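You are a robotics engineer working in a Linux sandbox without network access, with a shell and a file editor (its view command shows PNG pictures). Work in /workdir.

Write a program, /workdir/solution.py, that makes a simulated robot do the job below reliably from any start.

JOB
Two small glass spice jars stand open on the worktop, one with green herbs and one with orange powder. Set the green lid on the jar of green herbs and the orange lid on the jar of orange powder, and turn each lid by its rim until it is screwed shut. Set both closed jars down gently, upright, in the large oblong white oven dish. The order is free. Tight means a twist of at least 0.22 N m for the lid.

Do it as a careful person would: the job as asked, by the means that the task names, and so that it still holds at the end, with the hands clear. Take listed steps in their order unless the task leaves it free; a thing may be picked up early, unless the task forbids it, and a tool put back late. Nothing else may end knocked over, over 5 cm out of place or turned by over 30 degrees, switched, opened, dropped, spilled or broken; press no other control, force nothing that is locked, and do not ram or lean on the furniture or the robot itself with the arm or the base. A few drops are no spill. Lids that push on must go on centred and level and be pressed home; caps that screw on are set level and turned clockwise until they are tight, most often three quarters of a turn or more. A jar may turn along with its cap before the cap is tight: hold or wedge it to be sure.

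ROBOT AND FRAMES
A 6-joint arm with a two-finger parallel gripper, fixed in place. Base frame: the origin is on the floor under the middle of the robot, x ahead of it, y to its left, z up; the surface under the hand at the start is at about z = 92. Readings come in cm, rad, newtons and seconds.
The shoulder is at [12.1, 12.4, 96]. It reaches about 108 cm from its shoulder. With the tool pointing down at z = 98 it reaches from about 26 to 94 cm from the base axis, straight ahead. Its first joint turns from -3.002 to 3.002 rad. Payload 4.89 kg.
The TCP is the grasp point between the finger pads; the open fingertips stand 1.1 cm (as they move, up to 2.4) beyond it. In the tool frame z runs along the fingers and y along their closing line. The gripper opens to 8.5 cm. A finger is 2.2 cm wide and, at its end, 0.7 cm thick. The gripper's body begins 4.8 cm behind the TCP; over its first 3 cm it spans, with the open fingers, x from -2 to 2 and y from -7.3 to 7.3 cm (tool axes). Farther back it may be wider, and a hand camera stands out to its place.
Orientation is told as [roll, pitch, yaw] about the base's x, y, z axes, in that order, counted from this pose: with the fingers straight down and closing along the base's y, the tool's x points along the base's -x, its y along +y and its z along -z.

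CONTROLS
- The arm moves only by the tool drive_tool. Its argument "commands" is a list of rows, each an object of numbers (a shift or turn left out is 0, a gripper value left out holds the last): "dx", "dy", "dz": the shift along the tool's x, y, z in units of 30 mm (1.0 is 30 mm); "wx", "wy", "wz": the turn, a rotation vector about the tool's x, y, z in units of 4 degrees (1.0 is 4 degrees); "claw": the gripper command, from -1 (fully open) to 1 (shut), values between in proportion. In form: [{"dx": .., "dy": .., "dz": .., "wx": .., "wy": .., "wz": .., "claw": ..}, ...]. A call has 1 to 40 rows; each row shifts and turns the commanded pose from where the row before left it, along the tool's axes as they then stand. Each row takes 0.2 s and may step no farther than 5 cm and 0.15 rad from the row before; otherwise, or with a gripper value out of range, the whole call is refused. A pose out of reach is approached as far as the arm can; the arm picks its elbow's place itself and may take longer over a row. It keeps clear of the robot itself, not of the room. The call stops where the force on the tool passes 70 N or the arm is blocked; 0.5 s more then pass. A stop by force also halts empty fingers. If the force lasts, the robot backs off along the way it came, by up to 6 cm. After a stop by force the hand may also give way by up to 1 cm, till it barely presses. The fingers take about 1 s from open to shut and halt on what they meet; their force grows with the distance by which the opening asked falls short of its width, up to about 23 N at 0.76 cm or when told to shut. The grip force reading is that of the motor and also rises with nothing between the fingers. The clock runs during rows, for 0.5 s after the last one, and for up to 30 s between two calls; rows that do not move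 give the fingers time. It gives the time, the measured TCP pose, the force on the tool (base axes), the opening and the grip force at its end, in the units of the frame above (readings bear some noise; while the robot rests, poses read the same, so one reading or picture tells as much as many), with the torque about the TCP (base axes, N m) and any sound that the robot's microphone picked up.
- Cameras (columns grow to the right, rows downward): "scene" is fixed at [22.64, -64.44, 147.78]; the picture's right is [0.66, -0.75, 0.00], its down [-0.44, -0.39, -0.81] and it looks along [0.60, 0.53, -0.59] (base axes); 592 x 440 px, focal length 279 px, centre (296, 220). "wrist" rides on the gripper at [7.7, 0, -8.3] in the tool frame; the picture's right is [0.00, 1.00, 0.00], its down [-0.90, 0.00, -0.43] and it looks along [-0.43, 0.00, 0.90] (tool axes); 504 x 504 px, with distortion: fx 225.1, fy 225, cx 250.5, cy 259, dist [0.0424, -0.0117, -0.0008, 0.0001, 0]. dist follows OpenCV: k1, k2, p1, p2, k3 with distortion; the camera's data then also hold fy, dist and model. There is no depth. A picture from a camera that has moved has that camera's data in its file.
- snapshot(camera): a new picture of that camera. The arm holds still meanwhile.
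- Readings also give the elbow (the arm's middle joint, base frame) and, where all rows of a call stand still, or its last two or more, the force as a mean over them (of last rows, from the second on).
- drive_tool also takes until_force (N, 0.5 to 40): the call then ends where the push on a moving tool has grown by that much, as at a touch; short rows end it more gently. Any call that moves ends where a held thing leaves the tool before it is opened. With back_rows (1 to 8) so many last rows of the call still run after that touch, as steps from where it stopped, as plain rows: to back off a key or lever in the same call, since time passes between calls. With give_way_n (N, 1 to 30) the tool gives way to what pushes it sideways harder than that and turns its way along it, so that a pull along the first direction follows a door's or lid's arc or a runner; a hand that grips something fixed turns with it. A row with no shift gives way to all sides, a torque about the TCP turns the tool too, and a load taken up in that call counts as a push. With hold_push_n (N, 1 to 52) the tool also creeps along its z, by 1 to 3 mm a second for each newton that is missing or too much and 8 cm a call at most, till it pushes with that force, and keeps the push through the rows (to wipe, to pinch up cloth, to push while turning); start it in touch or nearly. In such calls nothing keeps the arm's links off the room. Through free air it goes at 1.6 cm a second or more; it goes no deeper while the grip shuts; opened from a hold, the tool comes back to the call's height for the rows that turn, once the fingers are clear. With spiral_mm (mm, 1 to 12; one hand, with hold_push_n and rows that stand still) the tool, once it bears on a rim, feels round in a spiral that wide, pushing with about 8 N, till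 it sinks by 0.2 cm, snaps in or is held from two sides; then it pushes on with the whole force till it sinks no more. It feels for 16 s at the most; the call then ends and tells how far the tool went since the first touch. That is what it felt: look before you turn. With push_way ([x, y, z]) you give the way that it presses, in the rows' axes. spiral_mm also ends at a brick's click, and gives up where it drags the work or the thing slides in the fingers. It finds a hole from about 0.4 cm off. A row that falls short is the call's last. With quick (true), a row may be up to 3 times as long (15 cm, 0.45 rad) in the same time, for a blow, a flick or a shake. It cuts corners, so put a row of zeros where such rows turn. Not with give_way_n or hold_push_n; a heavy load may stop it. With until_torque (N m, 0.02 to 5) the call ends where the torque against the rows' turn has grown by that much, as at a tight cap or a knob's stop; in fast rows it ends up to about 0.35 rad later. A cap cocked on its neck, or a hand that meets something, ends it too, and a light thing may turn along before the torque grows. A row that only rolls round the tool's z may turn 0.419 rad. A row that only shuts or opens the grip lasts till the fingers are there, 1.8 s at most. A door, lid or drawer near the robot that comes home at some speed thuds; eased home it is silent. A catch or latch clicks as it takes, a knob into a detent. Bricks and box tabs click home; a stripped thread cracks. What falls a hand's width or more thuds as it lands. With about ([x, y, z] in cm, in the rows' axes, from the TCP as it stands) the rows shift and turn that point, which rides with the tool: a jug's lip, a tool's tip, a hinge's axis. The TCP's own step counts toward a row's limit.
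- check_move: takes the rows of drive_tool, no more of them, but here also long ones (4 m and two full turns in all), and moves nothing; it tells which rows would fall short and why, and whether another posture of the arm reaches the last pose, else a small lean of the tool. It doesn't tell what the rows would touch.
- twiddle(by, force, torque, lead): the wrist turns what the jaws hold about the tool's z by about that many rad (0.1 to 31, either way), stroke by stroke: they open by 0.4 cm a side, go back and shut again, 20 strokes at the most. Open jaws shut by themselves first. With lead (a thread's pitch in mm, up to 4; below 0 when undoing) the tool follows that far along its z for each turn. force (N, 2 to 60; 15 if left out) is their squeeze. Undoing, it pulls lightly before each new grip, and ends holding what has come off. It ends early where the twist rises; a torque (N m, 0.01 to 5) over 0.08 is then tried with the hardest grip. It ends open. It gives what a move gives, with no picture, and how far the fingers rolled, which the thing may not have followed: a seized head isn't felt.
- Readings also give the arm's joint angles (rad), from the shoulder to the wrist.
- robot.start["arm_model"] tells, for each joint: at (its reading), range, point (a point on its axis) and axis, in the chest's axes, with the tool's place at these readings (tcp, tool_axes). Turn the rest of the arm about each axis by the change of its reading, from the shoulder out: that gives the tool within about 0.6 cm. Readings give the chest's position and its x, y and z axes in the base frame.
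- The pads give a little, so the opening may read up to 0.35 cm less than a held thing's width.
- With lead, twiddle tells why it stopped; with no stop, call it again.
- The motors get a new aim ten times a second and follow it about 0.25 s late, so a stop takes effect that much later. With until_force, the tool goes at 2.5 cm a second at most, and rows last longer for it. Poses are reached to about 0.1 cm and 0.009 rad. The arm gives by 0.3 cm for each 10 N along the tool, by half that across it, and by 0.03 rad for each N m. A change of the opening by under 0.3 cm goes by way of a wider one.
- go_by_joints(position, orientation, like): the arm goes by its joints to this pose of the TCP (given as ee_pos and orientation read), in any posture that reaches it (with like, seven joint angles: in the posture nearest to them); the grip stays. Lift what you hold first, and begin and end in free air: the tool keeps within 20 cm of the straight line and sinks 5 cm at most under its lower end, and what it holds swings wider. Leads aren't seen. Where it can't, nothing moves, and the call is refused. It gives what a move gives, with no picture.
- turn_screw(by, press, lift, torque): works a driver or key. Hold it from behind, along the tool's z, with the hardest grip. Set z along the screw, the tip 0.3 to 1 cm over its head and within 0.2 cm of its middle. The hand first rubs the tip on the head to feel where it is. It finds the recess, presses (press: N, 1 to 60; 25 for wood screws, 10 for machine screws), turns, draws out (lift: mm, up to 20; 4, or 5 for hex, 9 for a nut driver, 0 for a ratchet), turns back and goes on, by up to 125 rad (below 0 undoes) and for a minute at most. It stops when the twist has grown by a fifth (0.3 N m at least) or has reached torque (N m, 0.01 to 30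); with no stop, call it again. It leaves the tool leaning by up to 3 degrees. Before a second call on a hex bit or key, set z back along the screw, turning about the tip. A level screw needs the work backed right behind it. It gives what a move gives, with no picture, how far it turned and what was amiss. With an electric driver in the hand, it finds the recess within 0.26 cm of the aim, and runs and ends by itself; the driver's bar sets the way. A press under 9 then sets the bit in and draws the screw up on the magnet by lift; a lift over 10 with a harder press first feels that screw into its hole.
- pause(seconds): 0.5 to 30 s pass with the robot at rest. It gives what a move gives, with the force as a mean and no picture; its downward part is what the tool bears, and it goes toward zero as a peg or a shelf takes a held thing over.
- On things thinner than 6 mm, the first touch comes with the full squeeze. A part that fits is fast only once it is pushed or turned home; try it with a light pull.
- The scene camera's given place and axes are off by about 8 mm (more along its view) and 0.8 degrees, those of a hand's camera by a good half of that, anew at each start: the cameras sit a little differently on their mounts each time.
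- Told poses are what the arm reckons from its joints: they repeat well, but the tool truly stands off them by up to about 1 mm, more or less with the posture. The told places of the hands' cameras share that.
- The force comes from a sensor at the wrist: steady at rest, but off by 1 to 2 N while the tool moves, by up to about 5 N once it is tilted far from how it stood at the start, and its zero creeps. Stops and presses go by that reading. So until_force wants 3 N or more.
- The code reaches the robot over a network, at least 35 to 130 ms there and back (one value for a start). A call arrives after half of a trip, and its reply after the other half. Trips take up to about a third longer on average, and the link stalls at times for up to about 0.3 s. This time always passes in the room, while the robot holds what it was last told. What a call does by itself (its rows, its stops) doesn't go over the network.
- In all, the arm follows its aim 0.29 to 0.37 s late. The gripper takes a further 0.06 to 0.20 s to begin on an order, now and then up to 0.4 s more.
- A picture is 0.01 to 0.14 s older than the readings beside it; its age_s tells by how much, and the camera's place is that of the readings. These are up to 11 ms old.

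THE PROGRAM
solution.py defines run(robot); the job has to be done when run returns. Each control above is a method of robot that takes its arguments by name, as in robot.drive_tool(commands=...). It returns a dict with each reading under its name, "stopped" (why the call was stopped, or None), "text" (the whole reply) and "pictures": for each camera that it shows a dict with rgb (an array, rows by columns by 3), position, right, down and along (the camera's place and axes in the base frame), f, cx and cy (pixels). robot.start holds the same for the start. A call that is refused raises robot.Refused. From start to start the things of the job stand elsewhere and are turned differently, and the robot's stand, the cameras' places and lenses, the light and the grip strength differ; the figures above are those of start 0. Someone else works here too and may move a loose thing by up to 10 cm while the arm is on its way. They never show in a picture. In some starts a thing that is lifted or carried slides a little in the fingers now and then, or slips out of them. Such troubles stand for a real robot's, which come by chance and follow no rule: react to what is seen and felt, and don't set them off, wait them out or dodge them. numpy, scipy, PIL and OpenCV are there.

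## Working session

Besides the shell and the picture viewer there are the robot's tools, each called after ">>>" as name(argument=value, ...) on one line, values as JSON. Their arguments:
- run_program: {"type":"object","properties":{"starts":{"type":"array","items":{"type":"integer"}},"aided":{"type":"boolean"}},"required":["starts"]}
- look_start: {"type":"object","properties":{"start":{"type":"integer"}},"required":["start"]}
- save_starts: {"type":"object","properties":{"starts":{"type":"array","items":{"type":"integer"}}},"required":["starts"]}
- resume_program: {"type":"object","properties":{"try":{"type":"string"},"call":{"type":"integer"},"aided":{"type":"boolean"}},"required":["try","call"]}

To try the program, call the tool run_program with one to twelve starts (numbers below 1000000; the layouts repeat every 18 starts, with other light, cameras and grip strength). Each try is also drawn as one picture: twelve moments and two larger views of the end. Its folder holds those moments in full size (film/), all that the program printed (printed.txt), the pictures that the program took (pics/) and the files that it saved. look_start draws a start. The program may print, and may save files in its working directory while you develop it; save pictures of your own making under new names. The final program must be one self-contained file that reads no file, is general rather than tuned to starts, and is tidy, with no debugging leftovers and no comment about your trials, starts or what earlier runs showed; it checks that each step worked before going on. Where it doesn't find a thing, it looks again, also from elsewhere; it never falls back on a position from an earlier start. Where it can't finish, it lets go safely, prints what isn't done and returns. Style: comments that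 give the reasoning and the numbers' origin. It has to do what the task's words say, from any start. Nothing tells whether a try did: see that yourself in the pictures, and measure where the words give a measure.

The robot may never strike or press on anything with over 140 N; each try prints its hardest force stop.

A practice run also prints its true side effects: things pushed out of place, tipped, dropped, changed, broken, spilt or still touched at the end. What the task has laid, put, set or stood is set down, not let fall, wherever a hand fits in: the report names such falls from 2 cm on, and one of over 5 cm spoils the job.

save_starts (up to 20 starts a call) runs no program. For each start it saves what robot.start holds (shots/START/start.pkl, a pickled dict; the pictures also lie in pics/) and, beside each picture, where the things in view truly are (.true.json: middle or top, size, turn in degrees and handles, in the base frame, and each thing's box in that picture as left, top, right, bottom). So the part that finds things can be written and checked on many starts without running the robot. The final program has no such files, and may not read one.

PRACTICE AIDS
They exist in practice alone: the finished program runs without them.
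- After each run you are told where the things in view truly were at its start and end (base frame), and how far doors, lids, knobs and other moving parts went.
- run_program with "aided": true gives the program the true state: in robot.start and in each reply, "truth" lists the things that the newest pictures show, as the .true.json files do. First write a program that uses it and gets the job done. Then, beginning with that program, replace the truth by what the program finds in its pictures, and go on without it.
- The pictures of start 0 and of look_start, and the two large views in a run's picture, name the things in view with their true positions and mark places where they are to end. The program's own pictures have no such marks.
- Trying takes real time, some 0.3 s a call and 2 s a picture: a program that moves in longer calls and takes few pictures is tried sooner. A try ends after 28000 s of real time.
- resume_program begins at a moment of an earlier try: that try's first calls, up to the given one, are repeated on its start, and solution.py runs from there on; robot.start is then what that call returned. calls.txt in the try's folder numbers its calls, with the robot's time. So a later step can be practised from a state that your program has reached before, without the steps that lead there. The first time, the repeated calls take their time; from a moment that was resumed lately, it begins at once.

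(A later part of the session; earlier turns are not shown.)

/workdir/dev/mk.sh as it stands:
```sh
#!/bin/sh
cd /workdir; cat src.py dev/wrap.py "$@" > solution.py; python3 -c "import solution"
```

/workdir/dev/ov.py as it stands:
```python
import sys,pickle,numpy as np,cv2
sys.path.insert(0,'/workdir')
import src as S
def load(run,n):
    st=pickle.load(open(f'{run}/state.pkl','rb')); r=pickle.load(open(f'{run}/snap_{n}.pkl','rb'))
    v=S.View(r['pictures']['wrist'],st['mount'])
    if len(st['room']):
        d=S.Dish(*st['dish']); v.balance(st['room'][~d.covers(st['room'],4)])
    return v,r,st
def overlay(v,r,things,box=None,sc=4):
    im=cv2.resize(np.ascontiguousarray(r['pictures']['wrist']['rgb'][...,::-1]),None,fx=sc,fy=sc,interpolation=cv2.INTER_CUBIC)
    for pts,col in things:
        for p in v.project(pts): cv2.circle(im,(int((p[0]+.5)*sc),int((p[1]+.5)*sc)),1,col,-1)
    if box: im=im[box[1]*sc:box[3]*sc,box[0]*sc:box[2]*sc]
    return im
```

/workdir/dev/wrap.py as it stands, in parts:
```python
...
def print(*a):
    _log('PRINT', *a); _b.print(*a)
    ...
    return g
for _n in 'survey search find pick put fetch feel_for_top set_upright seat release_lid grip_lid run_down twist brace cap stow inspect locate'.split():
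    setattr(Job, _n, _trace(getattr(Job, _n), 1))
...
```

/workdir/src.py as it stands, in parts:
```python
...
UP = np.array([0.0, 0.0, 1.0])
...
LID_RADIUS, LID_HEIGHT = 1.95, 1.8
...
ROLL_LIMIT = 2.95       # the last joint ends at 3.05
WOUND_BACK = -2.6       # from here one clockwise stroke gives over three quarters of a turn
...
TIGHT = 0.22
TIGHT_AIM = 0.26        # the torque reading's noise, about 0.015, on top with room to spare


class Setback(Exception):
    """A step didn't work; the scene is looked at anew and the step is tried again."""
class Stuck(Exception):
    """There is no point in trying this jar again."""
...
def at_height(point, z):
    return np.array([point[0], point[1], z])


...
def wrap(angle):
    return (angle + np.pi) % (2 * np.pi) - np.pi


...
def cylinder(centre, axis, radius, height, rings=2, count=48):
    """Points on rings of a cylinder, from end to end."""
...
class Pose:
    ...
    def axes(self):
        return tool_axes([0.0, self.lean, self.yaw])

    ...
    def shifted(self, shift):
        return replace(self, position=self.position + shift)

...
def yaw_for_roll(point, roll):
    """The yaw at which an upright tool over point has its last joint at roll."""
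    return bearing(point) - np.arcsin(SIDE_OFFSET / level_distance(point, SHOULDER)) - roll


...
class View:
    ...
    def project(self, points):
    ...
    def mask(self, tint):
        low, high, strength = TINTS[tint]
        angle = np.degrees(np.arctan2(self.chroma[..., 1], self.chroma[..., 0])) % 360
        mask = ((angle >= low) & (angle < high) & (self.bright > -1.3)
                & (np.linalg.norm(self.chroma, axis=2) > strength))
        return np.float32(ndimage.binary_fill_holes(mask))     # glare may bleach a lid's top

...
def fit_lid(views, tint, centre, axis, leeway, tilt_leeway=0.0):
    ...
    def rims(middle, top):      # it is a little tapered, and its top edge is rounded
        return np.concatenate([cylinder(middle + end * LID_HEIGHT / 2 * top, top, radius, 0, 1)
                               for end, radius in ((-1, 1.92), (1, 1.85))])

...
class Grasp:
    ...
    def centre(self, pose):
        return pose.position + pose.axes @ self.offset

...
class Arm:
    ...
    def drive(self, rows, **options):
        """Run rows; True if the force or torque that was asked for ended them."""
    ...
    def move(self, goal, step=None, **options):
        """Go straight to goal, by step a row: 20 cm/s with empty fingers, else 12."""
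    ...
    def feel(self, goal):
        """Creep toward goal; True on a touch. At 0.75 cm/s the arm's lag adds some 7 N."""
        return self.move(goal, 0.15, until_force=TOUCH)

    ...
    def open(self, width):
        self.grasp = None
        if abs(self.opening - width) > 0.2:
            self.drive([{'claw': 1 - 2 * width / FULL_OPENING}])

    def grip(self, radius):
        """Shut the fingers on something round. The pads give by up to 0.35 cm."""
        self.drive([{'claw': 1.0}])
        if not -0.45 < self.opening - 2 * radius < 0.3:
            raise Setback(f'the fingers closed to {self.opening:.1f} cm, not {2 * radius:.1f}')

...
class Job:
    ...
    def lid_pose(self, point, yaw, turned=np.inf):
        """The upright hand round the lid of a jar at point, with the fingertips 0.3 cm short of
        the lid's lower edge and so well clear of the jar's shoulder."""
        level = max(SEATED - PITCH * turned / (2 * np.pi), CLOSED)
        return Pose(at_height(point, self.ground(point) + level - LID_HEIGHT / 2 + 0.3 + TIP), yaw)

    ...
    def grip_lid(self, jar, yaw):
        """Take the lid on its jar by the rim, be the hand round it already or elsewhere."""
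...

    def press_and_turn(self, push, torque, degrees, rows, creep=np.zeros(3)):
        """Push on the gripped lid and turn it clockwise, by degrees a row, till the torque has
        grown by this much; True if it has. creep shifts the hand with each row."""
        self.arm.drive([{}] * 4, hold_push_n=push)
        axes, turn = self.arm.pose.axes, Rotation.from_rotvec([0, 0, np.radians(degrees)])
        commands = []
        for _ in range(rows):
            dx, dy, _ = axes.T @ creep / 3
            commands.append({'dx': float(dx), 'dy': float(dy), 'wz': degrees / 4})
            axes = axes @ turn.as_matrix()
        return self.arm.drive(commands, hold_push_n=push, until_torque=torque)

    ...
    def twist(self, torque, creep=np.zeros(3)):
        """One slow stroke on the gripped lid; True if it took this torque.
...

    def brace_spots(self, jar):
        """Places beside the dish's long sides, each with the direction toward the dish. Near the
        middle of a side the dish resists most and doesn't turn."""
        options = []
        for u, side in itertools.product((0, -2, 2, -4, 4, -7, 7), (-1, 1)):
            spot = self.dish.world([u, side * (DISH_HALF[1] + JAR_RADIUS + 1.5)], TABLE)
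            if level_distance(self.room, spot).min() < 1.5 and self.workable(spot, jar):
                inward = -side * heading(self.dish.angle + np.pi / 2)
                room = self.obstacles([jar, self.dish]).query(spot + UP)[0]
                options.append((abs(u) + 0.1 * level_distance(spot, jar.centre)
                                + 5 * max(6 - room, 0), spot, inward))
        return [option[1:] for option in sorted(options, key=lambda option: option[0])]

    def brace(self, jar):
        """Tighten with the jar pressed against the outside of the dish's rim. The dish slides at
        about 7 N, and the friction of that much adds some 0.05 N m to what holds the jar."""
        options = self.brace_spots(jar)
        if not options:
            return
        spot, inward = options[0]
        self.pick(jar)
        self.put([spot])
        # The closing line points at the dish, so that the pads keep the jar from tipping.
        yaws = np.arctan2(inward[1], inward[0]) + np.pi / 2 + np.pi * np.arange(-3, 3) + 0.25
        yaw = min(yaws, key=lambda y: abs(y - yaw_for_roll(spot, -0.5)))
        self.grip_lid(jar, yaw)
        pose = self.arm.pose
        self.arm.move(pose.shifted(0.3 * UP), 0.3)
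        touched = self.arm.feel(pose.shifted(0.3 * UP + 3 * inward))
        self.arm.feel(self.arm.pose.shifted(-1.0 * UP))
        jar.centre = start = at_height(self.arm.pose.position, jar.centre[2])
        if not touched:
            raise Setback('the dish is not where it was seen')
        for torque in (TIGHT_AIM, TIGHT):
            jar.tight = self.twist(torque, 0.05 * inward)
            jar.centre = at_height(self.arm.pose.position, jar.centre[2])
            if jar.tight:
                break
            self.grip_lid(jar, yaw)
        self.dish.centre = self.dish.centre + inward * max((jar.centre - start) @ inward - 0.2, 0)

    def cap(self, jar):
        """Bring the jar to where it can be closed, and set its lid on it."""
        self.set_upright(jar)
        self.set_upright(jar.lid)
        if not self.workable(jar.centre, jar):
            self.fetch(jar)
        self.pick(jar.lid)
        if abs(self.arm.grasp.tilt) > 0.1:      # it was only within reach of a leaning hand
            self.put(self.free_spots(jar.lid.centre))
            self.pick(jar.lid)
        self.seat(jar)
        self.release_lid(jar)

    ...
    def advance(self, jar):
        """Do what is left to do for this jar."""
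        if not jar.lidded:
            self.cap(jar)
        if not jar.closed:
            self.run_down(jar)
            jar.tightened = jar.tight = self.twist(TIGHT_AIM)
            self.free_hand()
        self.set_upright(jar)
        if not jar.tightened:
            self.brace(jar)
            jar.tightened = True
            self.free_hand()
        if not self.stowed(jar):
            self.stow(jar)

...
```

```bash
cd /workdir && cp src.py dev/src_v1.py && python3 - <<'E'
s=open('src.py').read()
a=s.index("    def press_and_turn(self"); b=s.index("    def brace_spots(self")
s=s[:a]+'''    def press_and_turn(self, jar, push, degrees, rows, creep=np.zeros(3), **options):
        """Push on the gripped lid and turn it clockwise by degrees a row, while the hand shifts
        by creep a row. True if until_torque, where that is given, ended the turn."""
        for count, turn, more in ((4, 0, {}), (rows, degrees, options)):
            shifts = Rotation.from_rotvec(np.outer(np.radians(turn) * np.arange(count), -UP)).apply(
                self.arm.pose.axes.T @ creep / 3)
            stopped = self.arm.drive([{'dx': dx, 'dy': dy, 'wz': turn / 4}
                                      for dx, dy, _ in shifts.tolist()], hold_push_n=push, **more)
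        jar.centre = at_height(self.arm.pose.position, jar.centre[2])
        return stopped

    def run_down(self, jar):
        """Turn the seated lid till it bites. A push of 20 N holds the jar against 0.13 N m."""
        for _ in range(4):
            self.grip_lid(jar, yaw_for_roll(jar.centre, WOUND_BACK))
            roll = self.arm.roll
            rows = int(np.degrees(ROLL_LIMIT - roll) / 14)
            bites = self.press_and_turn(jar, 20, 14, rows, until_torque=0.1)
            jar.turned += self.arm.roll - roll
            if bites and jar.turned > np.pi:    # a stop within half a turn is only a jolt
                jar.closed = True
                return
        raise Stuck(f'the {jar.lid.name} does not screw down')

    def stroke(self, jar, share, degrees, rows, creep, **options):
        """A stroke on the closed lid, under a push of this share of the grip force. The pads
        creep down the lid meanwhile, and are set back before they come to rest on the glass."""
        def sunk():
            return self.lid_pose(jar.centre, 0).position[2] - self.arm.pose.position[2]

        if sunk() > 0.3 or self.arm.roll + np.radians(degrees * rows) > ROLL_LIMIT:
            self.grip_lid(jar, yaw_for_roll(jar.centre, -1.5))
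        push = min(share * self.arm.reading['finger_force'], MAX_PUSH)
        return self.press_and_turn(jar, push, degrees, rows, creep, **options) and sunk() < 0.8

    def tighten(self, jar, proof, creep=np.zeros(3)):
        """Tighten the gripped lid; True if it then takes a torque of proof.

        The worktop holds the jar against about 0.0068 N m for each N of push, and the pads pass
        on up to 1.4 times the grip force. Short brisk strokes get further than a steady turn."""
        for share in (1.1, 1.25, 1.3, 1.4, 1.45):
            self.stroke(jar, share, 23, 2, creep)
        return any(self.stroke(jar, 1.35, 6, 8, creep / 2, until_torque=proof) for _ in range(2))

'''+s[b:]
a=s.index("        # The closing line points at the dish, so"); b=s.index("    def cap(self")
s=s[:a]+'''        self.grip_lid(jar, yaw_for_roll(spot, -1.5))
        pose = self.arm.pose
        self.arm.move(pose.shifted(0.3 * UP), 0.3)
        touched = self.arm.feel(pose.shifted(0.3 * UP + 3 * inward))
        self.arm.feel(self.arm.pose.shifted(-1.0 * UP))
        jar.centre = start = at_height(self.arm.pose.position, jar.centre[2])
        if not touched:
            raise Setback('the dish is not where it was seen')
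        jar.tight = self.tighten(jar, PROOF, 0.04 * inward)
        self.dish.centre = self.dish.centre + inward * max((jar.centre - start) @ inward - 0.2, 0)

'''+s[b:]
s=s.replace("jar.tightened = jar.tight = self.twist(TIGHT_AIM)","jar.tightened = jar.tight = self.tighten(jar, AMPLE_PROOF)")
s=s.replace("TIGHT_AIM = 0.26        # the torque reading's noise, about 0.015, on top with room to spare\n",
"""PROOF = TIGHT + 0.04    # a stop by torque goes by the reading's peaks, which stand out this far
AMPLE_PROOF = PROOF + 0.04      # short of this, bracing the jar is worth its while
MAX_PUSH = 44.0         # enough for AMPLE_PROOF; more would only strain the thread
""")
s=s.replace('''        return np.concatenate([cylinder(middle + end * LID_HEIGHT / 2 * top, top, radius, 0, 1)
                               for end, radius in ((-1, 1.92), (1, 1.85))])''','''        return np.concatenate([cylinder(middle + level * top, top, radius, 0, 1)
                               for level, radius in ((-0.9, 1.92), (0.7, 1.88), (0.9, 1.7))])''')
open('src.py','w').write(s)
w=open('dev/wrap.py').read()
w=w.replace("run_down twist brace","run_down tighten brace")
open('dev/wrap.py','w').write(w)
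E
cat >> dev/wrap.py <<'E'
# lid angle bookkeeping (aided only)
def _ang(job, jar):
    t = {x['name'][0]: x for x in job.arm.reading.get('truth', []) if x['name'] in ('lid', 'spice jar') and np.hypot(*(np.array(x['centre'][:2]) - job.arm.pose.position[:2])) < 3}
    return t['l']['yaw'] - t['s']['yaw'] if len(t) == 2 else None
_rl, _tg = Job.release_lid, Job.tighten
def _release(self, jar):
    r = _rl(self, jar); jar._ref = _ang(self, jar); return r
def _tighten(self, jar, *a):
    r = _tg(self, jar, *a); x = _ang(self, jar)
    if x is not None and getattr(jar, '_ref', None) is not None: print(f"[{jar.contents[0]} {(jar._ref - x) % 360:.0f} {r} G{self.arm.reading['finger_force']:.0f}]")
    return r
Job.release_lid, Job.tighten = _release, _tighten
E
sh dev/mk.sh
```

```text
(no output)
```

>>> run_program(starts=[36,37,38], aided=true)

```text
start 36: the program ran to its end; ended at 488 s after 270 calls; force stops 0; side effects: none; picture: runs/035_start36/film.png
truly, at the start (base frame, cm): spice jar middle [81.4, -14.1, 97.0], turned -74.0 degrees; spice jar middle [75.0, -2.4, 97.0], turned -159.0 degrees; oven dish middle [64.3, -43.6, 95.0], turned 147.0 degrees
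truly, at the end (base frame, cm): spice jar middle [67.3, -47.4, 97.6], turned 175.0 degrees; spice jar middle [58.8, -42.5, 97.6], turned 43.0 degrees; oven dish middle [62.8, -44.9, 95.0], turned 148.0 degrees; lid middle [58.8, -42.5, 102.1], turned 165.0 degrees; lid middle [67.3, -47.4, 102.1], turned -28.0 degrees; sweet pepper tuna can ring pull middle [91.6, -60.4, 100.4], turned to -0.0 degrees (shut 0.0, open 95.0); sweet pepper tuna can lid middle [92.4, -60.7, 100.2], turned -51.0 degrees; ring-pull sweet pepper tuna can middle [92.4, -60.7, 98.4], turned -51.0 degrees; ring-pull hot pepper tuna can middle [92.4, -60.7, 94.1], turned -47.0 degrees
truly, parts that move: sweet pepper tuna can ring pull turns from 0 (shut) to 95 (open) degrees: -0 at the start, -0 to -0 on the way, -0 at the end; unsalted corn tuna can ring pull turns from 0 (shut) to 95 (open) degrees: -0 at the start, -0 to -0 on the way, -0 at the end
[o 258 False G22]
[o 259 True G21]
[g 260 False G22]
[g 260 True G21]
The jar of orange powder is done.
The jar of green herbs is done.

start 37: the program ran to its end; ended at 361 s after 206 calls; force stops 0; side effects: none; picture: runs/035_start37/film.png
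truly, at the start (base frame, cm): spice jar middle [88.3, -22.8, 97.0], turned 125.0 degrees; spice jar middle [61.7, -10.9, 97.0], turned 20.0 degrees; oven dish middle [49.1, -27.5, 95.0], turned 155.0 degrees
truly, at the end (base frame, cm): spice jar middle [53.8, -29.8, 97.6], turned -131.0 degrees; spice jar middle [44.8, -25.7, 97.6], turned 156.0 degrees; oven dish middle [49.1, -27.5, 95.0], turned 156.0 degrees; lid middle [44.8, -25.7, 102.1], turned -54.0 degrees; lid middle [53.8, -29.8, 102.1], turned -132.0 degrees
truly, parts that move: sweet pepper tuna can ring pull turns from 0 (shut) to 95 (open) degrees: -0 at the start, -0 to -0 on the way, -0 at the end
[o 265 True G42]
[g 262 True G41]
The jar of orange powder is done.
The jar of green herbs is done.

start 38: the program ran to its end; ended at 351 s after 197 calls; force stops 0; side effects: none; picture: runs/035_start38/film.png
truly, at the start (base frame, cm): spice jar middle [84.5, -17.0, 97.0], turned 89.0 degrees; spice jar middle [56.4, -5.4, 97.0], turned -127.0 degrees; oven dish middle [52.1, -35.4, 95.0], turned -93.0 degrees; lid middle [65.1, 9.9, 92.9], turned -45.0 degrees
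truly, at the end (base frame, cm): spice jar middle [51.8, -40.4, 97.6], turned -122.0 degrees; spice jar middle [52.3, -30.5, 97.6], turned -5.0 degrees; oven dish middle [52.1, -35.4, 95.0], turned -93.0 degrees; lid middle [51.8, -40.4, 102.1], turned -53.0 degrees; lid middle [52.3, -30.5, 102.1], turned -144.0 degrees; sweet pepper tuna can lid middle [81.8, -57.1, 100.2], turned -51.0 degrees; ring-pull sweet pepper tuna can middle [81.8, -57.1, 98.4], turned -51.0 degrees; ring-pull hot pepper tuna can middle [81.8, -57.2, 94.1], turned -47.0 degrees
truly, parts that move: sweet pepper tuna can ring pull turns from 0 (shut) to 95 (open) degrees: -0 at the start, -0 to -0 on the way, -0 at the end; unsalted corn tuna can ring pull turns from 0 (shut) to 95 (open) degrees: -0 at the start, -0 to -0 on the way, -0 at the end; cutlery drawer slides from 0 (shut) to 400 (open) mm: 0 at the start, 0 to 0 on the way, 0 at the end
[o 261 True G44]
[g 263 True G42]
The jar of orange powder is done.
The jar of green herbs is done.
```

>>> run_program(starts=[39,40,41,42,43,44,45,46], aided=true)

```text
start 39: the program ran to its end; ended at 375 s after 148 calls; force stops 0; side effects: spice jar/cap is still touched; picture: runs/036_start39/film.png
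truly, at the start (base frame, cm): spice jar middle [91.6, -24.2, 97.0], turned -151.0 degrees; spice jar middle [73.1, -18.5, 97.0], turned -172.0 degrees; oven dish middle [52.2, -51.0, 95.0], turned -1.0 degrees
truly, at the end (base frame, cm): spice jar middle [91.6, -24.2, 97.0], turned -151.0 degrees; spice jar middle [52.0, -18.7, 136.8], turned 142.0 degrees; oven dish middle [52.2, -51.0, 95.0], turned -1.0 degrees; lid middle [52.0, -18.8, 141.6], turned 179.0 degrees
truly, parts that move: sweet pepper tuna can ring pull turns from 0 (shut) to 95 (open) degrees: -0 at the start, -0 to -0 on the way, -0 at the end; cutlery drawer slides from 0 (shut) to 400 (open) mm: 0 at the start, 0 to 0 on the way, 0 at the end
Trying again: the orange lid sits askew.
Trying again: something was in the way.
Trying again: something was in the way.
Trying again: something was in the way.
Trying again: something was in the way.
Trying again: something was in the way.
Trying again: something was in the way.
Trying again: something was in the way.
Trying again: something was in the way.
Trying again: something was in the way.
Trying again: something was in the way.
Trying again: something was in the way.
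Trying again: something was in the way.
Trying again: something was in the way.
Trying again: something was in the way.
Trying again: something was in the way.
Stopping: something was in the way.
While clearing the hand: something was in the way.
While clearing the hand: something was in the way.
While clearing the hand: something was in the way.
The jar of orange powder is NOT DONE: its lid is not screwed on; its lid was not felt to take 0.22 N m; it does not stand in the dish.
The jar of green herbs is NOT DONE: its lid is not screwed on; its lid was not felt to take 0.22 N m; it does not stand in the dish.

start 40: the program ran to its end; ended at 363 s after 131 calls; force stops 0; side effects: spice jar/cap is still touched; picture: runs/036_start40/film.png
truly, at the start (base frame, cm): spice jar middle [70.4, -18.4, 97.0], turned -140.0 degrees; spice jar middle [68.2, -5.1, 97.0], turned -79.0 degrees; oven dish middle [55.4, -29.9, 95.0], turned -33.0 degrees
truly, at the end (base frame, cm): spice jar middle [70.4, -18.4, 97.0], turned -140.0 degrees; spice jar middle [55.5, -3.8, 137.0], turned -81.0 degrees; oven dish middle [55.4, -29.9, 95.0], turned -33.0 degrees; lid middle [55.5, -3.8, 141.8], turned -131.0 degrees
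truly, parts that move: sweet pepper tuna can ring pull turns from 0 (shut) to 95 (open) degrees: -0 at the start, -0 to -0 on the way, -0 at the end; unsalted corn tuna can ring pull turns from 0 (shut) to 95 (open) degrees: -0 at the start, -0 to -0 on the way, -0 at the end
Trying again: the orange lid sits askew.
Trying again: something was in the way.
Trying again: something was in the way.
Trying again: something was in the way.
Trying again: something was in the way.
Trying again: something was in the way.
Trying again: something was in the way.
Trying again: something was in the way.
Trying again: something was in the way.
Trying again: something was in the way.
Trying again: something was in the way.
Trying again: something was in the way.
Trying again: something was in the way.
Trying again: something was in the way.
Trying again: something was in the way.
Trying again: something was in the way.
Stopping: something was in the way.
While clearing the hand: something was in the way.
While clearing the hand: something was in the way.
While clearing the hand: something was in the way.
The jar of orange powder is NOT DONE: its lid is not screwed on; its lid was not felt to take 0.22 N m; it does not stand in the dish.
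The jar of green herbs is NOT DONE: its lid is not screwed on; its lid was not felt to take 0.22 N m; it does not stand in the dish.

start 41: the program ran to its end; ended at 439 s after 255 calls; force stops 0; side effects: none; picture: runs/036_start41/film.png
truly, at the start (base frame, cm): spice jar middle [78.8, -10.1, 97.0], turned -63.0 degrees; spice jar middle [71.1, -3.9, 97.0], turned 119.0 degrees; oven dish middle [50.7, -21.4, 95.0], turned -165.0 degrees
truly, at the end (base frame, cm): spice jar middle [46.0, -25.7, 97.6], turned 94.0 degrees; spice jar middle [55.8, -22.3, 97.6], turned -67.0 degrees; oven dish middle [50.8, -24.0, 95.0], turned -162.0 degrees; lid middle [46.0, -25.7, 102.1], turned -100.0 degrees; lid middle [55.8, -22.3, 102.1], turned 130.0 degrees
truly, parts that move: sweet pepper tuna can ring pull turns from 0 (shut) to 95 (open) degrees: -0 at the start, -0 to -0 on the way, -0 at the end
[o 262 False G28]
[o 261 True G29]
[g 265 False G29]
[g 265 True G29]
The jar of orange powder is done.
The jar of green herbs is done.

start 42: the program ran to its end; ended at 565 s after 312 calls; force stops 0; side effects: none; picture: runs/036_start42/film.png
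truly, at the start (base frame, cm): spice jar middle [82.6, -22.7, 97.0], turned -158.0 degrees; spice jar middle [80.5, -6.8, 97.0], turned 136.0 degrees; oven dish middle [43.0, -38.6, 95.0], turned -59.0 degrees
truly, at the end (base frame, cm): spice jar middle [44.8, -42.9, 97.6], turned 144.0 degrees; spice jar middle [39.4, -34.5, 97.6], turned 15.0 degrees; oven dish middle [42.1, -38.8, 95.0], turned -58.0 degrees; lid middle [39.4, -34.5, 102.1], turned -146.0 degrees; lid middle [44.8, -42.9, 102.1], turned 31.0 degrees
truly, parts that move: sweet pepper tuna can ring pull turns from 0 (shut) to 95 (open) degrees: -0 at the start, -0 to -0 on the way, -0 at the end; cutlery drawer slides from 0 (shut) to 400 (open) mm: 0 at the start, 0 to 0 on the way, 0 at the end; towel drawer slides from 0 (shut) to 400 (open) mm: 0 at the start, 0 to 0 on the way, 0 at the end; unsalted corn tuna can ring pull turns from 0 (shut) to 95 (open) degrees: -0 at the start, -0 to -0 on the way, -0 at the end
[o 259 False G30]
[o 261 True G28]
[g 263 False G30]
[g 264 True G27]
The jar of orange powder is done.
The jar of green herbs is done.

start 43: the program ran to its end; ended at 571 s after 335 calls; force stops 0; side effects: none; picture: runs/036_start43/film.png
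truly, at the start (base frame, cm): spice jar middle [86.8, -22.1, 97.0], turned 44.0 degrees; spice jar middle [77.6, -4.9, 97.0], turned 47.0 degrees; oven dish middle [55.9, -43.1, 95.0], turned -160.0 degrees
truly, at the end (base frame, cm): spice jar middle [51.6, -48.6, 97.6], turned 169.0 degrees; spice jar middle [61.2, -45.0, 97.6], turned -166.0 degrees; oven dish middle [56.4, -46.6, 95.0], turned -157.0 degrees; lid middle [51.6, -48.6, 102.1], turned 19.0 degrees; lid middle [61.2, -45.0, 102.1], turned 120.0 degrees
truly, parts that move: sweet pepper tuna can ring pull turns from 0 (shut) to 95 (open) degrees: -0 at the start, -0 to -0 on the way, -0 at the end
[o 259 False G27]
[o 260 False G27]
[g 258 False G26]
[g 259 True G26]
The jar of orange powder is NOT DONE: its lid was not felt to take 0.22 N m.
The jar of green herbs is done.

start 44: the program ran to its end; ended at 321 s after 185 calls; force stops 0; side effects: none; picture: runs/036_start44/film.png
truly, at the start (base frame, cm): spice jar middle [70.4, -32.2, 97.0], turned 159.0 degrees; spice jar middle [73.5, -17.7, 97.0], turned -117.0 degrees; oven dish middle [38.3, -35.5, 95.0], turned 125.0 degrees
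truly, at the end (base frame, cm): spice jar middle [40.9, -39.6, 97.6], turned -61.0 degrees; spice jar middle [35.0, -32.0, 97.6], turned 23.0 degrees; oven dish middle [38.3, -35.5, 95.0], turned 125.0 degrees; lid middle [35.0, -32.0, 102.1], turned 105.0 degrees; lid middle [40.9, -39.6, 102.1], turned 91.0 degrees
truly, parts that move: sweet pepper tuna can ring pull turns from 0 (shut) to 95 (open) degrees: -0 at the start, -0 to -0 on the way, -0 at the end
[o 263 True G36]
[g 265 True G36]
Trying again: the jar of green herbs slipped out of the fingers.
The jar of orange powder is done.
The jar of green herbs is done.

start 45: the program ran to its end; ended at 289 s after 164 calls; force stops 0; side effects: none; picture: runs/036_start45/film.png
truly, at the start (base frame, cm): spice jar middle [64.3, -18.4, 97.0], turned 124.0 degrees; spice jar middle [58.8, -6.6, 97.0], turned 175.0 degrees; oven dish middle [41.4, -30.2, 95.0], turned 99.0 degrees; lid middle [65.1, 2.8, 92.9], turned -45.0 degrees
truly, at the end (base frame, cm): spice jar middle [42.1, -35.3, 97.6], turned -86.0 degrees; spice jar middle [40.6, -25.3, 97.6], turned -42.0 degrees; oven dish middle [41.4, -30.2, 95.0], turned 99.0 degrees; lid middle [40.6, -25.3, 102.1], turned 98.0 degrees; lid middle [42.1, -35.3, 102.1], turned 82.0 degrees
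truly, parts that move: sweet pepper tuna can ring pull turns from 0 (shut) to 95 (open) degrees: -0 at the start, -0 to -0 on the way, -0 at the end
[o 264 True G45]
[g 264 True G43]
The jar of orange powder is done.
The jar of green herbs is done.

start 46: the program ran to its end; ended at 389 s after 228 calls; force stops 0; side effects: none; picture: runs/036_start46/film.png
truly, at the start (base frame, cm): spice jar middle [74.5, -21.9, 97.0], turned 89.0 degrees; spice jar middle [69.2, -16.2, 97.0], turned 75.0 degrees; oven dish middle [40.2, -41.3, 95.0], turned -152.0 degrees
truly, at the end (base frame, cm): spice jar middle [35.8, -43.4, 97.6], turned -112.0 degrees; spice jar middle [44.5, -38.9, 97.6], turned -144.0 degrees; oven dish middle [40.2, -41.3, 95.0], turned -152.0 degrees; lid middle [35.8, -43.4, 102.1], turned -124.0 degrees; lid middle [44.5, -38.9, 102.1], turned -117.0 degrees
truly, parts that move: sweet pepper tuna can ring pull turns from 0 (shut) to 95 (open) degrees: -0 at the start, -0 to -0 on the way, -0 at the end
Trying again: the orange lid slipped out of the fingers.
[o 262 True G34]
[g 262 True G36]
The jar of orange powder is done.
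The jar of green herbs is done.
```

```bash
cd /workdir && for s in 39 40; do echo == $s; cut -c1-210 runs/036_start$s/log.txt | sed -n '/> seat/,$p' | head -38 | tail -30; done; grep -h -A3 "> release_lid" runs/03[56]_*/log.txt | grep fit_lid | cut -c1-160
```

```text
== 39
   #36 3 until_f=6.00 t 64.2 73.16 -18.4 106.14 o 0.0 0.003 2.136 F 0.5 0.1 0.5 M -0.01 0.05 0.02 op 3.89 19.5 j6 -2.597  s 73.1 -18.5 97.0 -172.0 0 l 73.1 -18.3 104.6 -135.0 0
   #37 3 t 65.4 73.21 -18.38 104.87 o 0.002 -0.007 2.136 F 0.0 0.1 0.3 M -0.01 0.0 0.01 op 3.89 19.8 j6 -2.599  s 73.1 -18.5 97.0 -172.0 0 l 73.1 -18.3 103.3 -135.0 1
   #38 17 until_f=4.00 t 67.1 73.14 -18.45 104.46 o 0.002 -0.005 2.136 F 0.2 0.2 0.7 M -0.02 0.0 0.01 op 3.89 19.7 j6 -2.599 STOP6: force on tool c s 73.1 -18.5 97.0 -172.0 0 l 73.1 -18.3 102.9 -135.0 0
   #39 2 t 68.2 73.15 -18.46 105.16 o -0.006 0.0 2.145 F 0.3 0.3 -0.9 M -0.04 0.04 0.0 op 3.89 19.6 j6 -2.609  s 73.1 -18.5 97.0 -172.0 0 l 73.1 -18.3 103.6 -135.0 0
   #40 1 t 69.0 73.24 -18.46 104.9 o 0.007 0.002 2.137 F 0.2 0.2 -0.3 M -0.02 0.02 0.01 op 3.89 19.4 j6 -2.595  s 73.1 -18.5 97.0 -172.0 0 l 73.2 -18.4 103.3 -135.0 0
   #41 17 until_f=4.00 t 70.8 73.28 -18.42 104.47 o -0.005 0.0 2.136 F 0.4 0.2 0.5 M -0.02 0.04 0.01 op 3.89 19.3 j6 -2.599 STOP6: force on tool c s 73.1 -18.5 97.0 -172.0 0 l 73.2 -18.3 102.9 -135.0 0
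   #42 2 t 71.8 73.25 -18.42 105.1 o -0.005 0.0 2.136 F 0.2 -0.1 -0.5 M 0.01 0.03 0.0 op 3.89 19.6 j6 -2.599  s 73.1 -18.5 97.0 -172.0 0 l 73.2 -18.3 103.6 -135.0 0
   #43 1 t 72.6 73.25 -18.33 104.92 o 0.007 0.002 2.136 F 0.4 -0.2 -0.4 M 0.04 0.05 0.01 op 3.89 19.3 j6 -2.594  s 73.1 -18.5 97.0 -172.0 0 l 73.2 -18.2 103.4 -135.0 0
   #44 17 until_f=4.00 t 74.4 73.26 -18.31 104.47 o -0.004 0.0 2.143 F 0.3 0.1 0.7 M 0.0 0.02 0.02 op 3.89 19.6 j6 -2.604 STOP6: force on tool c s 73.1 -18.5 97.0 -172.0 0 l 73.2 -18.2 102.9 -135.0 0
   #45 2 t 75.4 73.19 -18.31 105.13 o 0.002 -0.003 2.136 F 0.1 -0.2 -0.2 M 0.03 0.01 0.01 op 3.89 20.6 j6 -2.595  s 73.1 -18.5 97.0 -172.0 0 l 73.1 -18.2 103.6 -135.0 0
   #46 1 t 76.2 73.1 -18.29 104.82 o 0.002 -0.003 2.136 F 0.3 0.1 -0.2 M -0.01 0.02 0.01 op 3.89 19.3 j6 -2.597  s 73.1 -18.5 97.0 -172.0 0 l 73.0 -18.2 103.3 -135.0 0
   #47 16 until_f=4.00 t 78.0 73.1 -18.32 104.47 o -0.005 0.002 2.137 F 0.3 0.0 0.8 M 0.01 0.02 0.02 op 3.89 20.0 j6 -2.597 STOP6: force on tool c s 73.1 -18.5 97.0 -172.0 0 l 73.1 -18.2 102.9 -135.0 0
   #48 2 t 79.0 73.06 -18.32 105.09 o 0.007 0.004 2.136 F 0.0 0.3 -0.4 M -0.05 0.0 0.01 op 3.89 19.4 j6 -2.594  s 73.1 -18.5 97.0 -172.0 0 l 73.0 -18.2 103.6 -135.0 0
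   #49 1 t 79.9 72.97 -18.4 104.91 o 0.002 -0.004 2.145 F 0.6 0.2 0.0 M -0.01 0.08 0.01 op 3.89 19.9 j6 -2.608  s 73.1 -18.5 97.0 -172.0 0 l 72.9 -18.3 103.4 -135.0 0
   #50 17 until_f=4.00 t 81.7 72.99 -18.42 104.46 o -0.005 0.002 2.145 F 0.3 0.2 0.9 M -0.02 0.03 0.01 op 3.89 19.5 j6 -2.609 STOP6: force on tool c s 73.1 -18.5 97.0 -172.0 0 l 73.0 -18.3 102.9 -135.0 0
   #51 2 t 82.8 72.98 -18.42 105.11 o 0.002 -0.004 2.136 F 0.3 0.4 -0.5 M -0.06 0.03 -0.01 op 3.89 19.5 j6 -2.599  s 73.1 -18.5 97.0 -172.0 0 l 72.9 -18.3 103.6 -135.0 0
   #52 1 t 83.7 73.05 -18.63 104.89 o -0.004 0.0 2.136 F 0.3 0.4 -0.3 M -0.05 0.03 0.0 op 3.89 19.5 j6 -2.602  s 73.1 -18.5 97.0 -172.0 0 l 73.0 -18.5 103.3 -135.0 0
   #53 17 until_f=4.00 t 85.5 73.07 -18.61 104.47 o 0.002 -0.004 2.136 F 0.1 0.0 0.4 M -0.01 0.0 0.01 op 3.89 19.7 j6 -2.601 STOP7: force on tool c s 73.1 -18.5 97.0 -172.0 0 l 73.0 -18.5 102.9 -135.0 0
   #54 2 t 86.6 73.09 -18.55 105.09 o 0.001 0.007 2.136 F 0.2 0.1 -0.4 M -0.02 0.02 -0.01 op 3.89 19.5 j6 -2.597  s 73.1 -18.5 97.0 -172.0 0 l 73.1 -18.5 103.5 -135.0 0
   #55 1 t 87.4 73.19 -18.56 104.87 o -0.005 0.0 2.136 F 0.0 0.1 -0.4 M 0.0 0.0 0.0 op 3.89 19.9 j6 -2.601  s 73.1 -18.5 97.0 -172.0 0 l 73.2 -18.5 103.3 -135.0 0
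   #56 17 until_f=4.00 t 90.6 73.21 -18.56 103.32 o 0.002 -0.005 2.145 F 0.3 0.0 0.7 M 0.02 0.05 0.01 op 3.89 19.2 j6 -2.608 STOP13: force on tool  s 73.1 -18.4 97.0 -172.0 0 l 73.2 -18.5 101.8 -135.0 0
  > release_lid <jar of orange powder [ 73.22 -18.45  97.  ] ax[0. 0. 1.]>
   #57 1 t 91.9 73.21 -18.56 103.33 o 0.002 -0.005 2.145 F 0.3 0.0 0.4 M 0.01 0.03 0.01 op 5.47 0.3 j6 -2.608  s 73.1 -18.4 97.0 -172.0 0 l 73.1 -18.4 101.7 -135.0 0
   #58 snap 14
   = fit_lid [V14] orange lid [ 73.29 -18.57 101.8 ] [0. 0. 1.] a2 -> [[ 73.32 -18.53 101.8 ],[0. 0. 1.],2.06]
   #59 1 t 93.2 73.21 -18.56 103.34 o 0.002 -0.005 2.145 F 0.2 -0.2 0.4 M 0.02 0.03 0.01 op 3.89 19.6 j6 -2.608  s 73.1 -18.4 97.0 -172.0 0 l 73.1 -18.4 101.8 -135.0 0
 PRINT Trying again: the orange lid sits askew.
 #60 1 t 94.1 73.18 -18.54 105.31 o 0.002 -0.005 2.145 F 0.4 0.1 -1.7 M -0.01 0.06 -0.01 op 3.89 19.9 j6 -2.608  s 73.1 -18.4 99.0 -172.0 0 l 73.1 -18.4 103.7 -135.0 0
 > put a12
  = plan_put a12 -> P([ 62.95 -22.94  94.25] y1.40 l0.00)
== 40
   #37 3 until_f=6.00 t 66.8 68.21 -5.03 106.18 o 0.007 0.0 2.309 F 0.2 -0.4 0.1 M 0.04 0.04 0.02 op 3.89 31.2 j6 -2.604  s 68.2 -5.1 97.0 -79.0 0 l 68.1 -5.0 104.6 -129.0 1
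   #38 3 t 68.1 68.24 -5.1 104.92 o -0.003 0.002 2.3 F 0.6 0.0 0.7 M 0.0 0.09 -0.01 op 3.89 31.4 j6 -2.599  s 68.2 -5.1 97.0 -79.0 0 l 68.2 -5.1 103.3 -129.0 0
   #39 17 until_f=4.00 t 71.5 68.25 -5.12 103.33 o -0.003 0.002 2.3 F 0.3 0.1 1.1 M -0.02 0.03 0.02 op 3.89 31.8 j6 -2.599 STOP14: force on tool  s 68.2 -5.1 97.0 -79.0 0 l 68.2 -5.1 101.7 -129.0 0
  > release_lid <jar of orange powder [68.22 -5.19 97.  ] ax[0. 0. 1.]>
   #40 1 t 72.8 68.26 -5.13 103.33 o -0.004 -0.007 2.3 F 0.0 -0.1 0.7 M 0.02 -0.01 0.02 op 5.48 0.0 j6 -2.601  s 68.2 -5.1 97.0 -79.0 0 l 68.2 -5.1 101.7 -129.0 0
   #41 snap 14
   = fit_lid [V14] orange lid [ 68.23  -5.21 101.8 ] [0. 0. 1.] a2 -> [[ 68.36  -5.3  101.8 ],[0. 0. 1.],1.95]
   #42 1 t 75.3 68.26 -5.12 103.33 o 0.002 -0.009 2.3 F 0.1 0.5 0.3 M -0.05 0.04 0.0 op 3.89 32.5 j6 -2.599  s 68.2 -5.1 97.0 -79.0 0 l 68.2 -5.1 101.7 -129.0 0
 PRINT Trying again: the orange lid sits askew.
 #43 1 t 76.2 68.26 -5.1 105.33 o 0.002 -0.009 2.3 F 0.5 -0.4 -1.8 M 0.07 0.08 -0.01 op 3.89 31.9 j6 -2.599  s 68.2 -5.1 99.0 -79.0 0 l 68.2 -5.1 103.7 -129.0 0
 > put a12
  = plan_put a12 -> P([57.03 -4.92 94.28] y2.24 l0.00)
  #44 1 t 77.3 68.25 -5.12 107.27 o 0.002 -0.007 2.3 F 0.2 0.3 -1.1 M -0.05 0.02 -0.02 op 3.89 31.9 j6 -2.599  s 68.2 -5.1 100.9 -79.0 0 l 68.2 -5.1 105.7 -129.0 0
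  #45 5 t 79.0 56.99 -4.92 107.35 o -0.002 0.002 2.241 F 0.5 0.1 -1.3 M 0.0 0.06 0.01 op 3.89 32.1 j6 -2.602  s 57.0 -4.9 101.0 -82.0 1 l 57.0 -4.9 105.8 -133.0 1
  #46 23 until_f=6.00 t 81.7 57.03 -4.93 103.33 o -0.002 0.002 2.241 F 0.6 -0.3 1.2 M 0.04 0.07 -0.01 op 3.89 31.7 j6 -2.602 STOP11: force on tool  s 57.0 -4.9 97.0 -82.0 0 l 57.0 -4.9 101.8 -133.0 0
  #47 2 t 82.9 56.96 -4.82 107.39 o -0.002 0.002 2.241 F 0.4 -0.4 -1.4 M 0.02 0.08 -0.02 op 3.89 32.3 j6 -2.601  s 57.0 -4.8 101.1 -82.0 0 l 56.9 -4.8 105.8 -133.0 0
 PRINT Trying again: something was in the way.
 #48 1 t 83.8 56.99 -4.89 109.32 o -0.002 0.0 2.241 F 0.4 -0.5 -1.0 M 0.08 0.05 -0.03 op 3.89 31.9 j6 -2.602  s 57.0 -4.9 103.0 -82.0 0 l 56.9 -4.9 107.7 -133.0 0
 > put a12
  = plan_put a12 -> P([57.03 -4.92 94.28] y2.24 l0.00)
  #49 1 t 84.9 56.97 -4.88 109.37 o -0.002 0.002 2.241 F 0.5 -0.4 -1.3 M 0.07 0.06 -0.04 op 3.89 31.8 j6 -2.602  s 57.0 -4.9 103.0 -82.0 0 l 56.9 -4.9 107.8 -133.0 0
  #50 27 until_f=6.00 t 88.5 57.01 -4.94 103.34 o 0.005 0.0 2.234 F 0.2 -0.5 1.2 M 0.04 0.03 0.0 op 3.89 31.7 j6 -2.594 STOP15: force on tool  s 57.0 -4.9 97.0 -82.0 0 l 57.0 -4.9 101.8 -133.0 0
  #51 3 t 89.8 56.94 -4.85 109.33 o 0.004 0.002 2.243 F 0.5 -0.2 -1.5 M 0.03 0.08 -0.02 op 3.89 31.9 j6 -2.601  s 56.9 -4.9 103.0 -82.0 0 l 56.9 -4.8 107.8 -133.0 0
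 PRINT Trying again: something was in the way.
 #52 1 t 90.8 56.93 -4.9 111.32 o -0.005 0.004 2.243 F -0.1 0.0 -1.7 M 0.02 0.0 -0.02 op 3.89 32.3 j6 -2.606  s 56.9 -4.9 105.0 -82.0 1 l 56.9 -4.9 109.8 -133.0 1
 > put a12
  = plan_put a12 -> P([57.03 -4.92 94.28] y2.24 l0.00)
  #53 1 t 91.9 56.99 -4.91 111.35 o -0.005 0.002 2.243 F 0.2 -0.5 -1.1 M 0.06 0.03 0.0 op 3.89 31.7 j6 -2.606  s 57.0 -4.9 105.0 -82.0 0 l 57.0 -4.9 109.8 -133.0 0
  #54 31 until_f=6.00 t 96.2 57.0 -4.92 103.33 o 0.004 0.0 2.234 F 0.1 0.0 0.8 M 0.01 0.0 0.03 op 3.89 32.1 j6 -2.594 STOP19: force on tool  s 57.0 -4.9 97.0 -82.0 0 l 57.0 -4.9 101.8 -133.0 0
  #55 4 t 97.8 56.99 -4.91 111.39 o 0.004 0.002 2.243 F 0.0 -0.6 -1.4 M 0.07 -0.01 -0.02 op 3.89 32.3 j6 -2.602  s 57.0 -4.9 105.1 -82.0 0 l 57.0 -4.9 109.8 -133.0 0
   = fit_lid [V14] orange lid [ 75.08  -2.4  101.8 ] [0. 0. 1.] a2 -> [[ 75.45  -2.54 101.8 ],[0. 0. 1.],1.47]
   = fit_lid [V24] green lid [ 81.48 -13.94 101.8 ] [0. 0. 1.] a2 -> [[ 81.73 -14.16 101.8 ],[0. 0. 1.],0.85]
   = fit_lid [V27] green lid [ 76.08 -16.15 101.8 ] [0. 0. 1.] a2 -> [[ 76.14 -16.26 101.8 ],[0. 0. 1.],0.51]
   = fit_lid [V16] orange lid [ 56.51  -5.44 101.8 ] [0. 0. 1.] a2 -> [[ 56.49  -5.33 101.8 ],[0. 0. 1.],0.55]
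   = fit_lid [V25] green lid [ 84.46 -17.07 101.8 ] [0. 0. 1.] a2 -> [[ 84.56 -17.2  101.8 ],[0. 0. 1.],0.76]
   = fit_lid [V14] orange lid [ 73.29 -18.57 101.8 ] [0. 0. 1.] a2 -> [[ 73.32 -18.53 101.8 ],[0. 0. 1.],2.06]
   = fit_lid [V14] orange lid [ 68.23  -5.21 101.8 ] [0. 0. 1.] a2 -> [[ 68.36  -5.3  101.8 ],[0. 0. 1.],1.95]
   = fit_lid [V24] green lid [ 78.89 -10.04 101.8 ] [0. 0. 1.] a2 -> [[ 79.02 -10.11 101.8 ],[0. 0. 1.],0.71]
   = fit_lid [V14] orange lid [ 80.52  -6.68 101.8 ] [0. 0. 1.] a2 -> [[ 80.69  -6.77 101.8 ],[0. 0. 1.],0.83]
   = fit_lid [V27] green lid [ 82.55 -22.62 101.8 ] [0. 0. 1.] a2 -> [[ 82.69 -22.66 101.8 ],[0. 0. 1.],0.74]
   = fit_lid [V14] orange lid [ 77.56  -5.03 101.8 ] [0. 0. 1.] a2 -> [[ 77.82  -5.23 101.8 ],[0. 0. 1.],0.88]
   = fit_lid [V25] green lid [ 86.91 -22.12 101.8 ] [0. 0. 1.] a2 -> [[ 86.97 -22.26 101.8 ],[0. 0. 1.],0.51]
   = fit_lid [V14] orange lid [ 73.5  -17.81 101.8 ] [0. 0. 1.] a2 -> [[ 73.46 -17.75 101.8 ],[0. 0. 1.],0.99]
   = fit_lid [V21] green lid [ 70.35 -32.18 101.8 ] [0. 0. 1.] a2 -> [[ 70.32 -32.16 101.8 ],[0. 0. 1.],0.77]
   = fit_lid [V14] orange lid [ 58.75  -6.66 101.8 ] [0. 0. 1.] a2 -> [[ 58.79  -6.73 101.8 ],[0. 0. 1.],0.96]
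   = fit_lid [V21] green lid [ 64.38 -18.25 101.8 ] [0. 0. 1.] a2 -> [[ 64.39 -18.34 101.8 ],[0. 0. 1.],0.59]
   = fit_lid [V20] orange lid [ 69.12 -16.14 101.8 ] [0. 0. 1.] a2 -> [[ 69.3  -16.39 101.8 ],[0. 0. 1.],1.07]
   = fit_lid [V28] green lid [ 74.47 -21.75 101.8 ] [0. 0. 1.] a2 -> [[ 74.49 -21.81 101.8 ],[0. 0. 1.],0.85]
```

```bash
cd /workdir && cat > dev/t5.py <<'E'
import sys; sys.path.insert(0,'dev')
from ov import *
ims=[]
for run,n,c in [('036_start39',14,[73.1,-18.4,101.7]),('036_start40',14,[68.2,-5.1,101.7]),('035_start36',14,[74.95,-2.3,101.7])]:
    v,r,st=load('runs/'+run,n); c=np.array(c)
    pts=np.concatenate([S.cylinder(c+l*S.UP,S.UP,rad,0,1) for l,rad in ((-.9,1.92),(.7,1.88),(.9,1.7))])
    p=np.int32(v.project(c[None])[0]); box=(p[0]-75,p[1]-65,p[0]+75,p[1]+85)
    im=overlay(v,r,[(pts,(255,0,0))],box,3)
    m=cv2.resize(np.uint8(v.mask('orange lid')*255),None,fx=3,fy=3,interpolation=0)[box[1]*3:box[3]*3,box[0]*3:box[2]*3]
    ims.append(np.vstack([im,np.dstack([m]*3)]))
cv2.imwrite('dev/o.png',np.hstack(ims))
E
python3 dev/t5.py
```

```text
(no output)
```

View /workdir/dev/o.png

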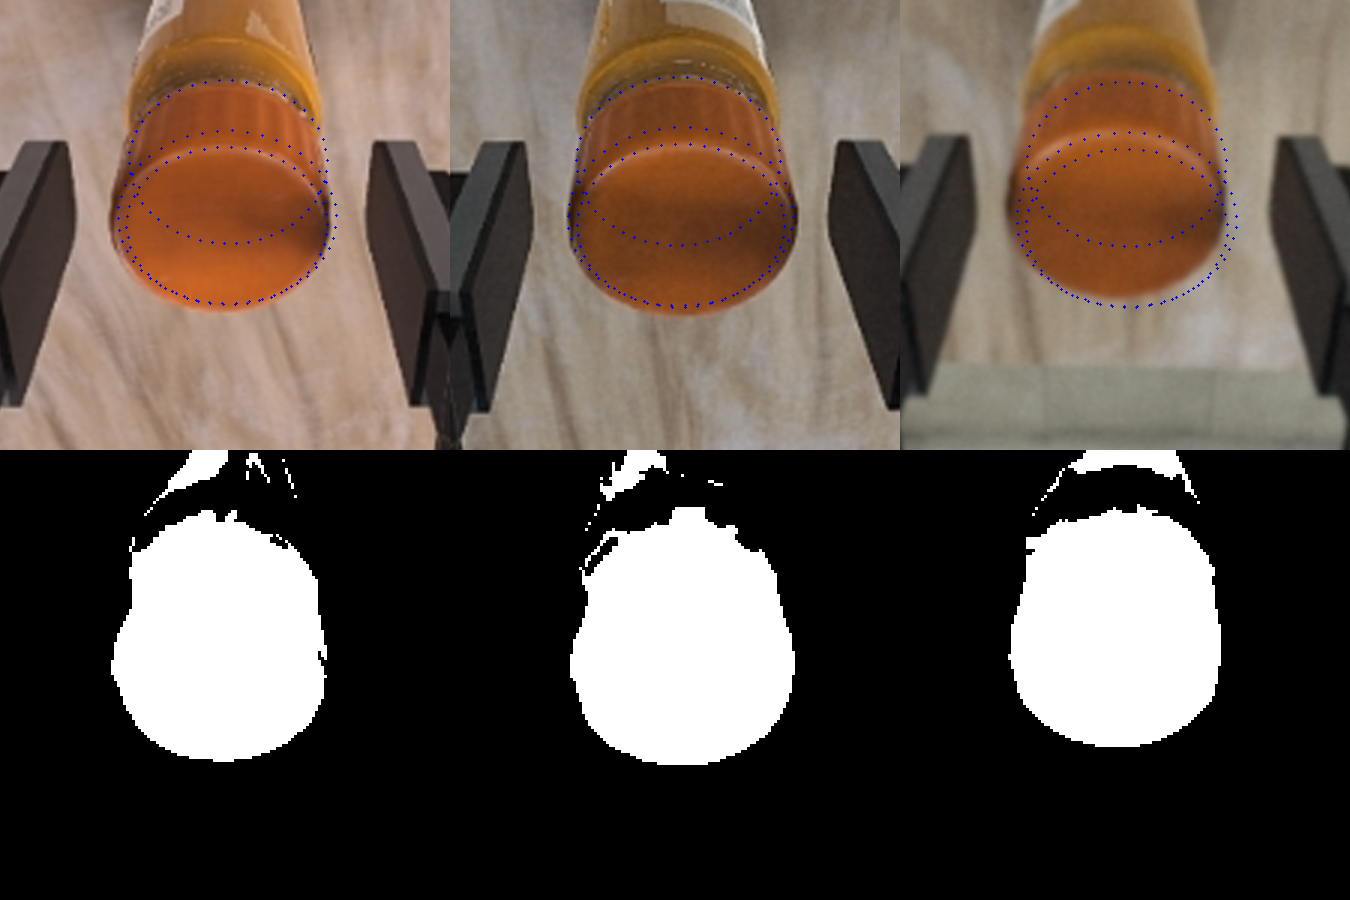

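```bash
cd /workdir && grep -B1 "> release_lid" runs/035_start38/log.txt | cut -c1-60; cat > dev/x11.py <<'E'

def _run(robot):
    a = Arm(robot); p = a.pose
    def w(tag):
        f = []
        for _ in range(3):
            a.drive([{}] * 3); f.append(a.reading['ft_force'][2])
        _b.print(tag, f, a.reading['ee_pos'][2], [(t['name'][0], t['centre'][2]) for t in a.reading['truth'] if t['name'] in ('lid', 'spice jar') and np.hypot(*(np.array(t['centre'][:2]) - a.pose.position[:2])) < 3])
    w('seated'); a.move(p.shifted(0.4 * UP), 0.2); w('lifted'); _b.print(a.reading['text'][:900])
    a.feel(p.shifted(-0.5 * UP)); w('down'); a.open(5.5); w('open'); a.grip(1.95); w('grip'); a.move(p.shifted(0.4 * UP), 0.2); w('lifted')
E
sh dev/mk.sh dev/x11.py
```

```text
   #57 16 until_f=4.00 t 101.8 56.48 -5.48 103.34 o -0.002 -
  > release_lid <jar of orange powder [56.51 -5.51 97.  ] ax
--
   #146 17 until_f=4.00 t 256.6 84.43 -17.07 103.27 o 0.005 
  > release_lid <jar of green herbs [ 84.65 -17.16  97.  ] a
```

>>> resume_program(try="036_start40", call=39, aided=true)

```text
start 40: the program ran to its end; ended at 103 s after 23 calls; force stops 0; side effects: spice jar/cap is still touched; picture: runs/037_start40/film.png
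truly, at the start (base frame, cm): spice jar middle [70.4, -18.4, 97.0], turned -140.0 degrees; spice jar middle [68.2, -5.1, 97.0], turned -79.0 degrees; oven dish middle [55.4, -29.9, 95.0], turned -33.0 degrees
truly, at the end (base frame, cm): spice jar middle [70.4, -18.4, 97.0], turned -140.0 degrees; spice jar middle [68.2, -5.1, 97.3], turned -79.0 degrees; oven dish middle [55.4, -29.9, 95.0], turned -33.0 degrees; lid middle [68.3, -5.0, 102.0], turned -129.0 degrees; lid middle [81.3, -6.3, 92.9], turned -45.0 degrees; measuring jug middle [94.9, -29.6, 98.3], turned -51.0 degrees
truly, parts that move: sweet pepper tuna can ring pull turns from 0 (shut) to 95 (open) degrees: -0 at the start, -0 to -0 on the way, -0 at the end
seated [0.8, 0.9, 1.0] 103.31 [('s', 97.0), ('l', 101.7)]
lifted [-1.1, -1.3, -1.3] 103.65 [('s', 97.3), ('l', 102.1)]
time: 81.0
ee_pos: [68.24, -5.12, 103.65]
orientation: [0.003, -0.008, 2.3]
ft_force: [0.2, -0.4, -1.3]
mean force: [0.37, -0.41, -1.17]
moment: [0.03, 0.03, -0.01]
opening: 3.89
finger_force: 31.5
joint angles: [-0.298, 0.311, 0.0, 1.48, 1.78, 1.571, -2.599]
elbow: [18.6, -3.1, 136.5]
joints allow a turn about the tool's z of: [5.585, -0.349]
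chest position: [-0.01, -0.0, 96.02]
chest axes: [[1.0, 0.0, 0.0], [0.0, 1.0, 0.0], [0.0, 0.0, 1.0]]
down [0.1, 0.5, 0.2] 103.35 [('s', 97.0), ('l', 101.8)]
open [0.3, 0.3, 0.2] 103.35 [('s', 97.0), ('l', 101.7)]
grip [0.4, 0.2, 0.3] 103.36 [('s', 97.0), ('l', 101.8)]
lifted [-1.1, -1.3, -0.9] 103.59 [('s', 97.3), ('l', 102.0)]
```

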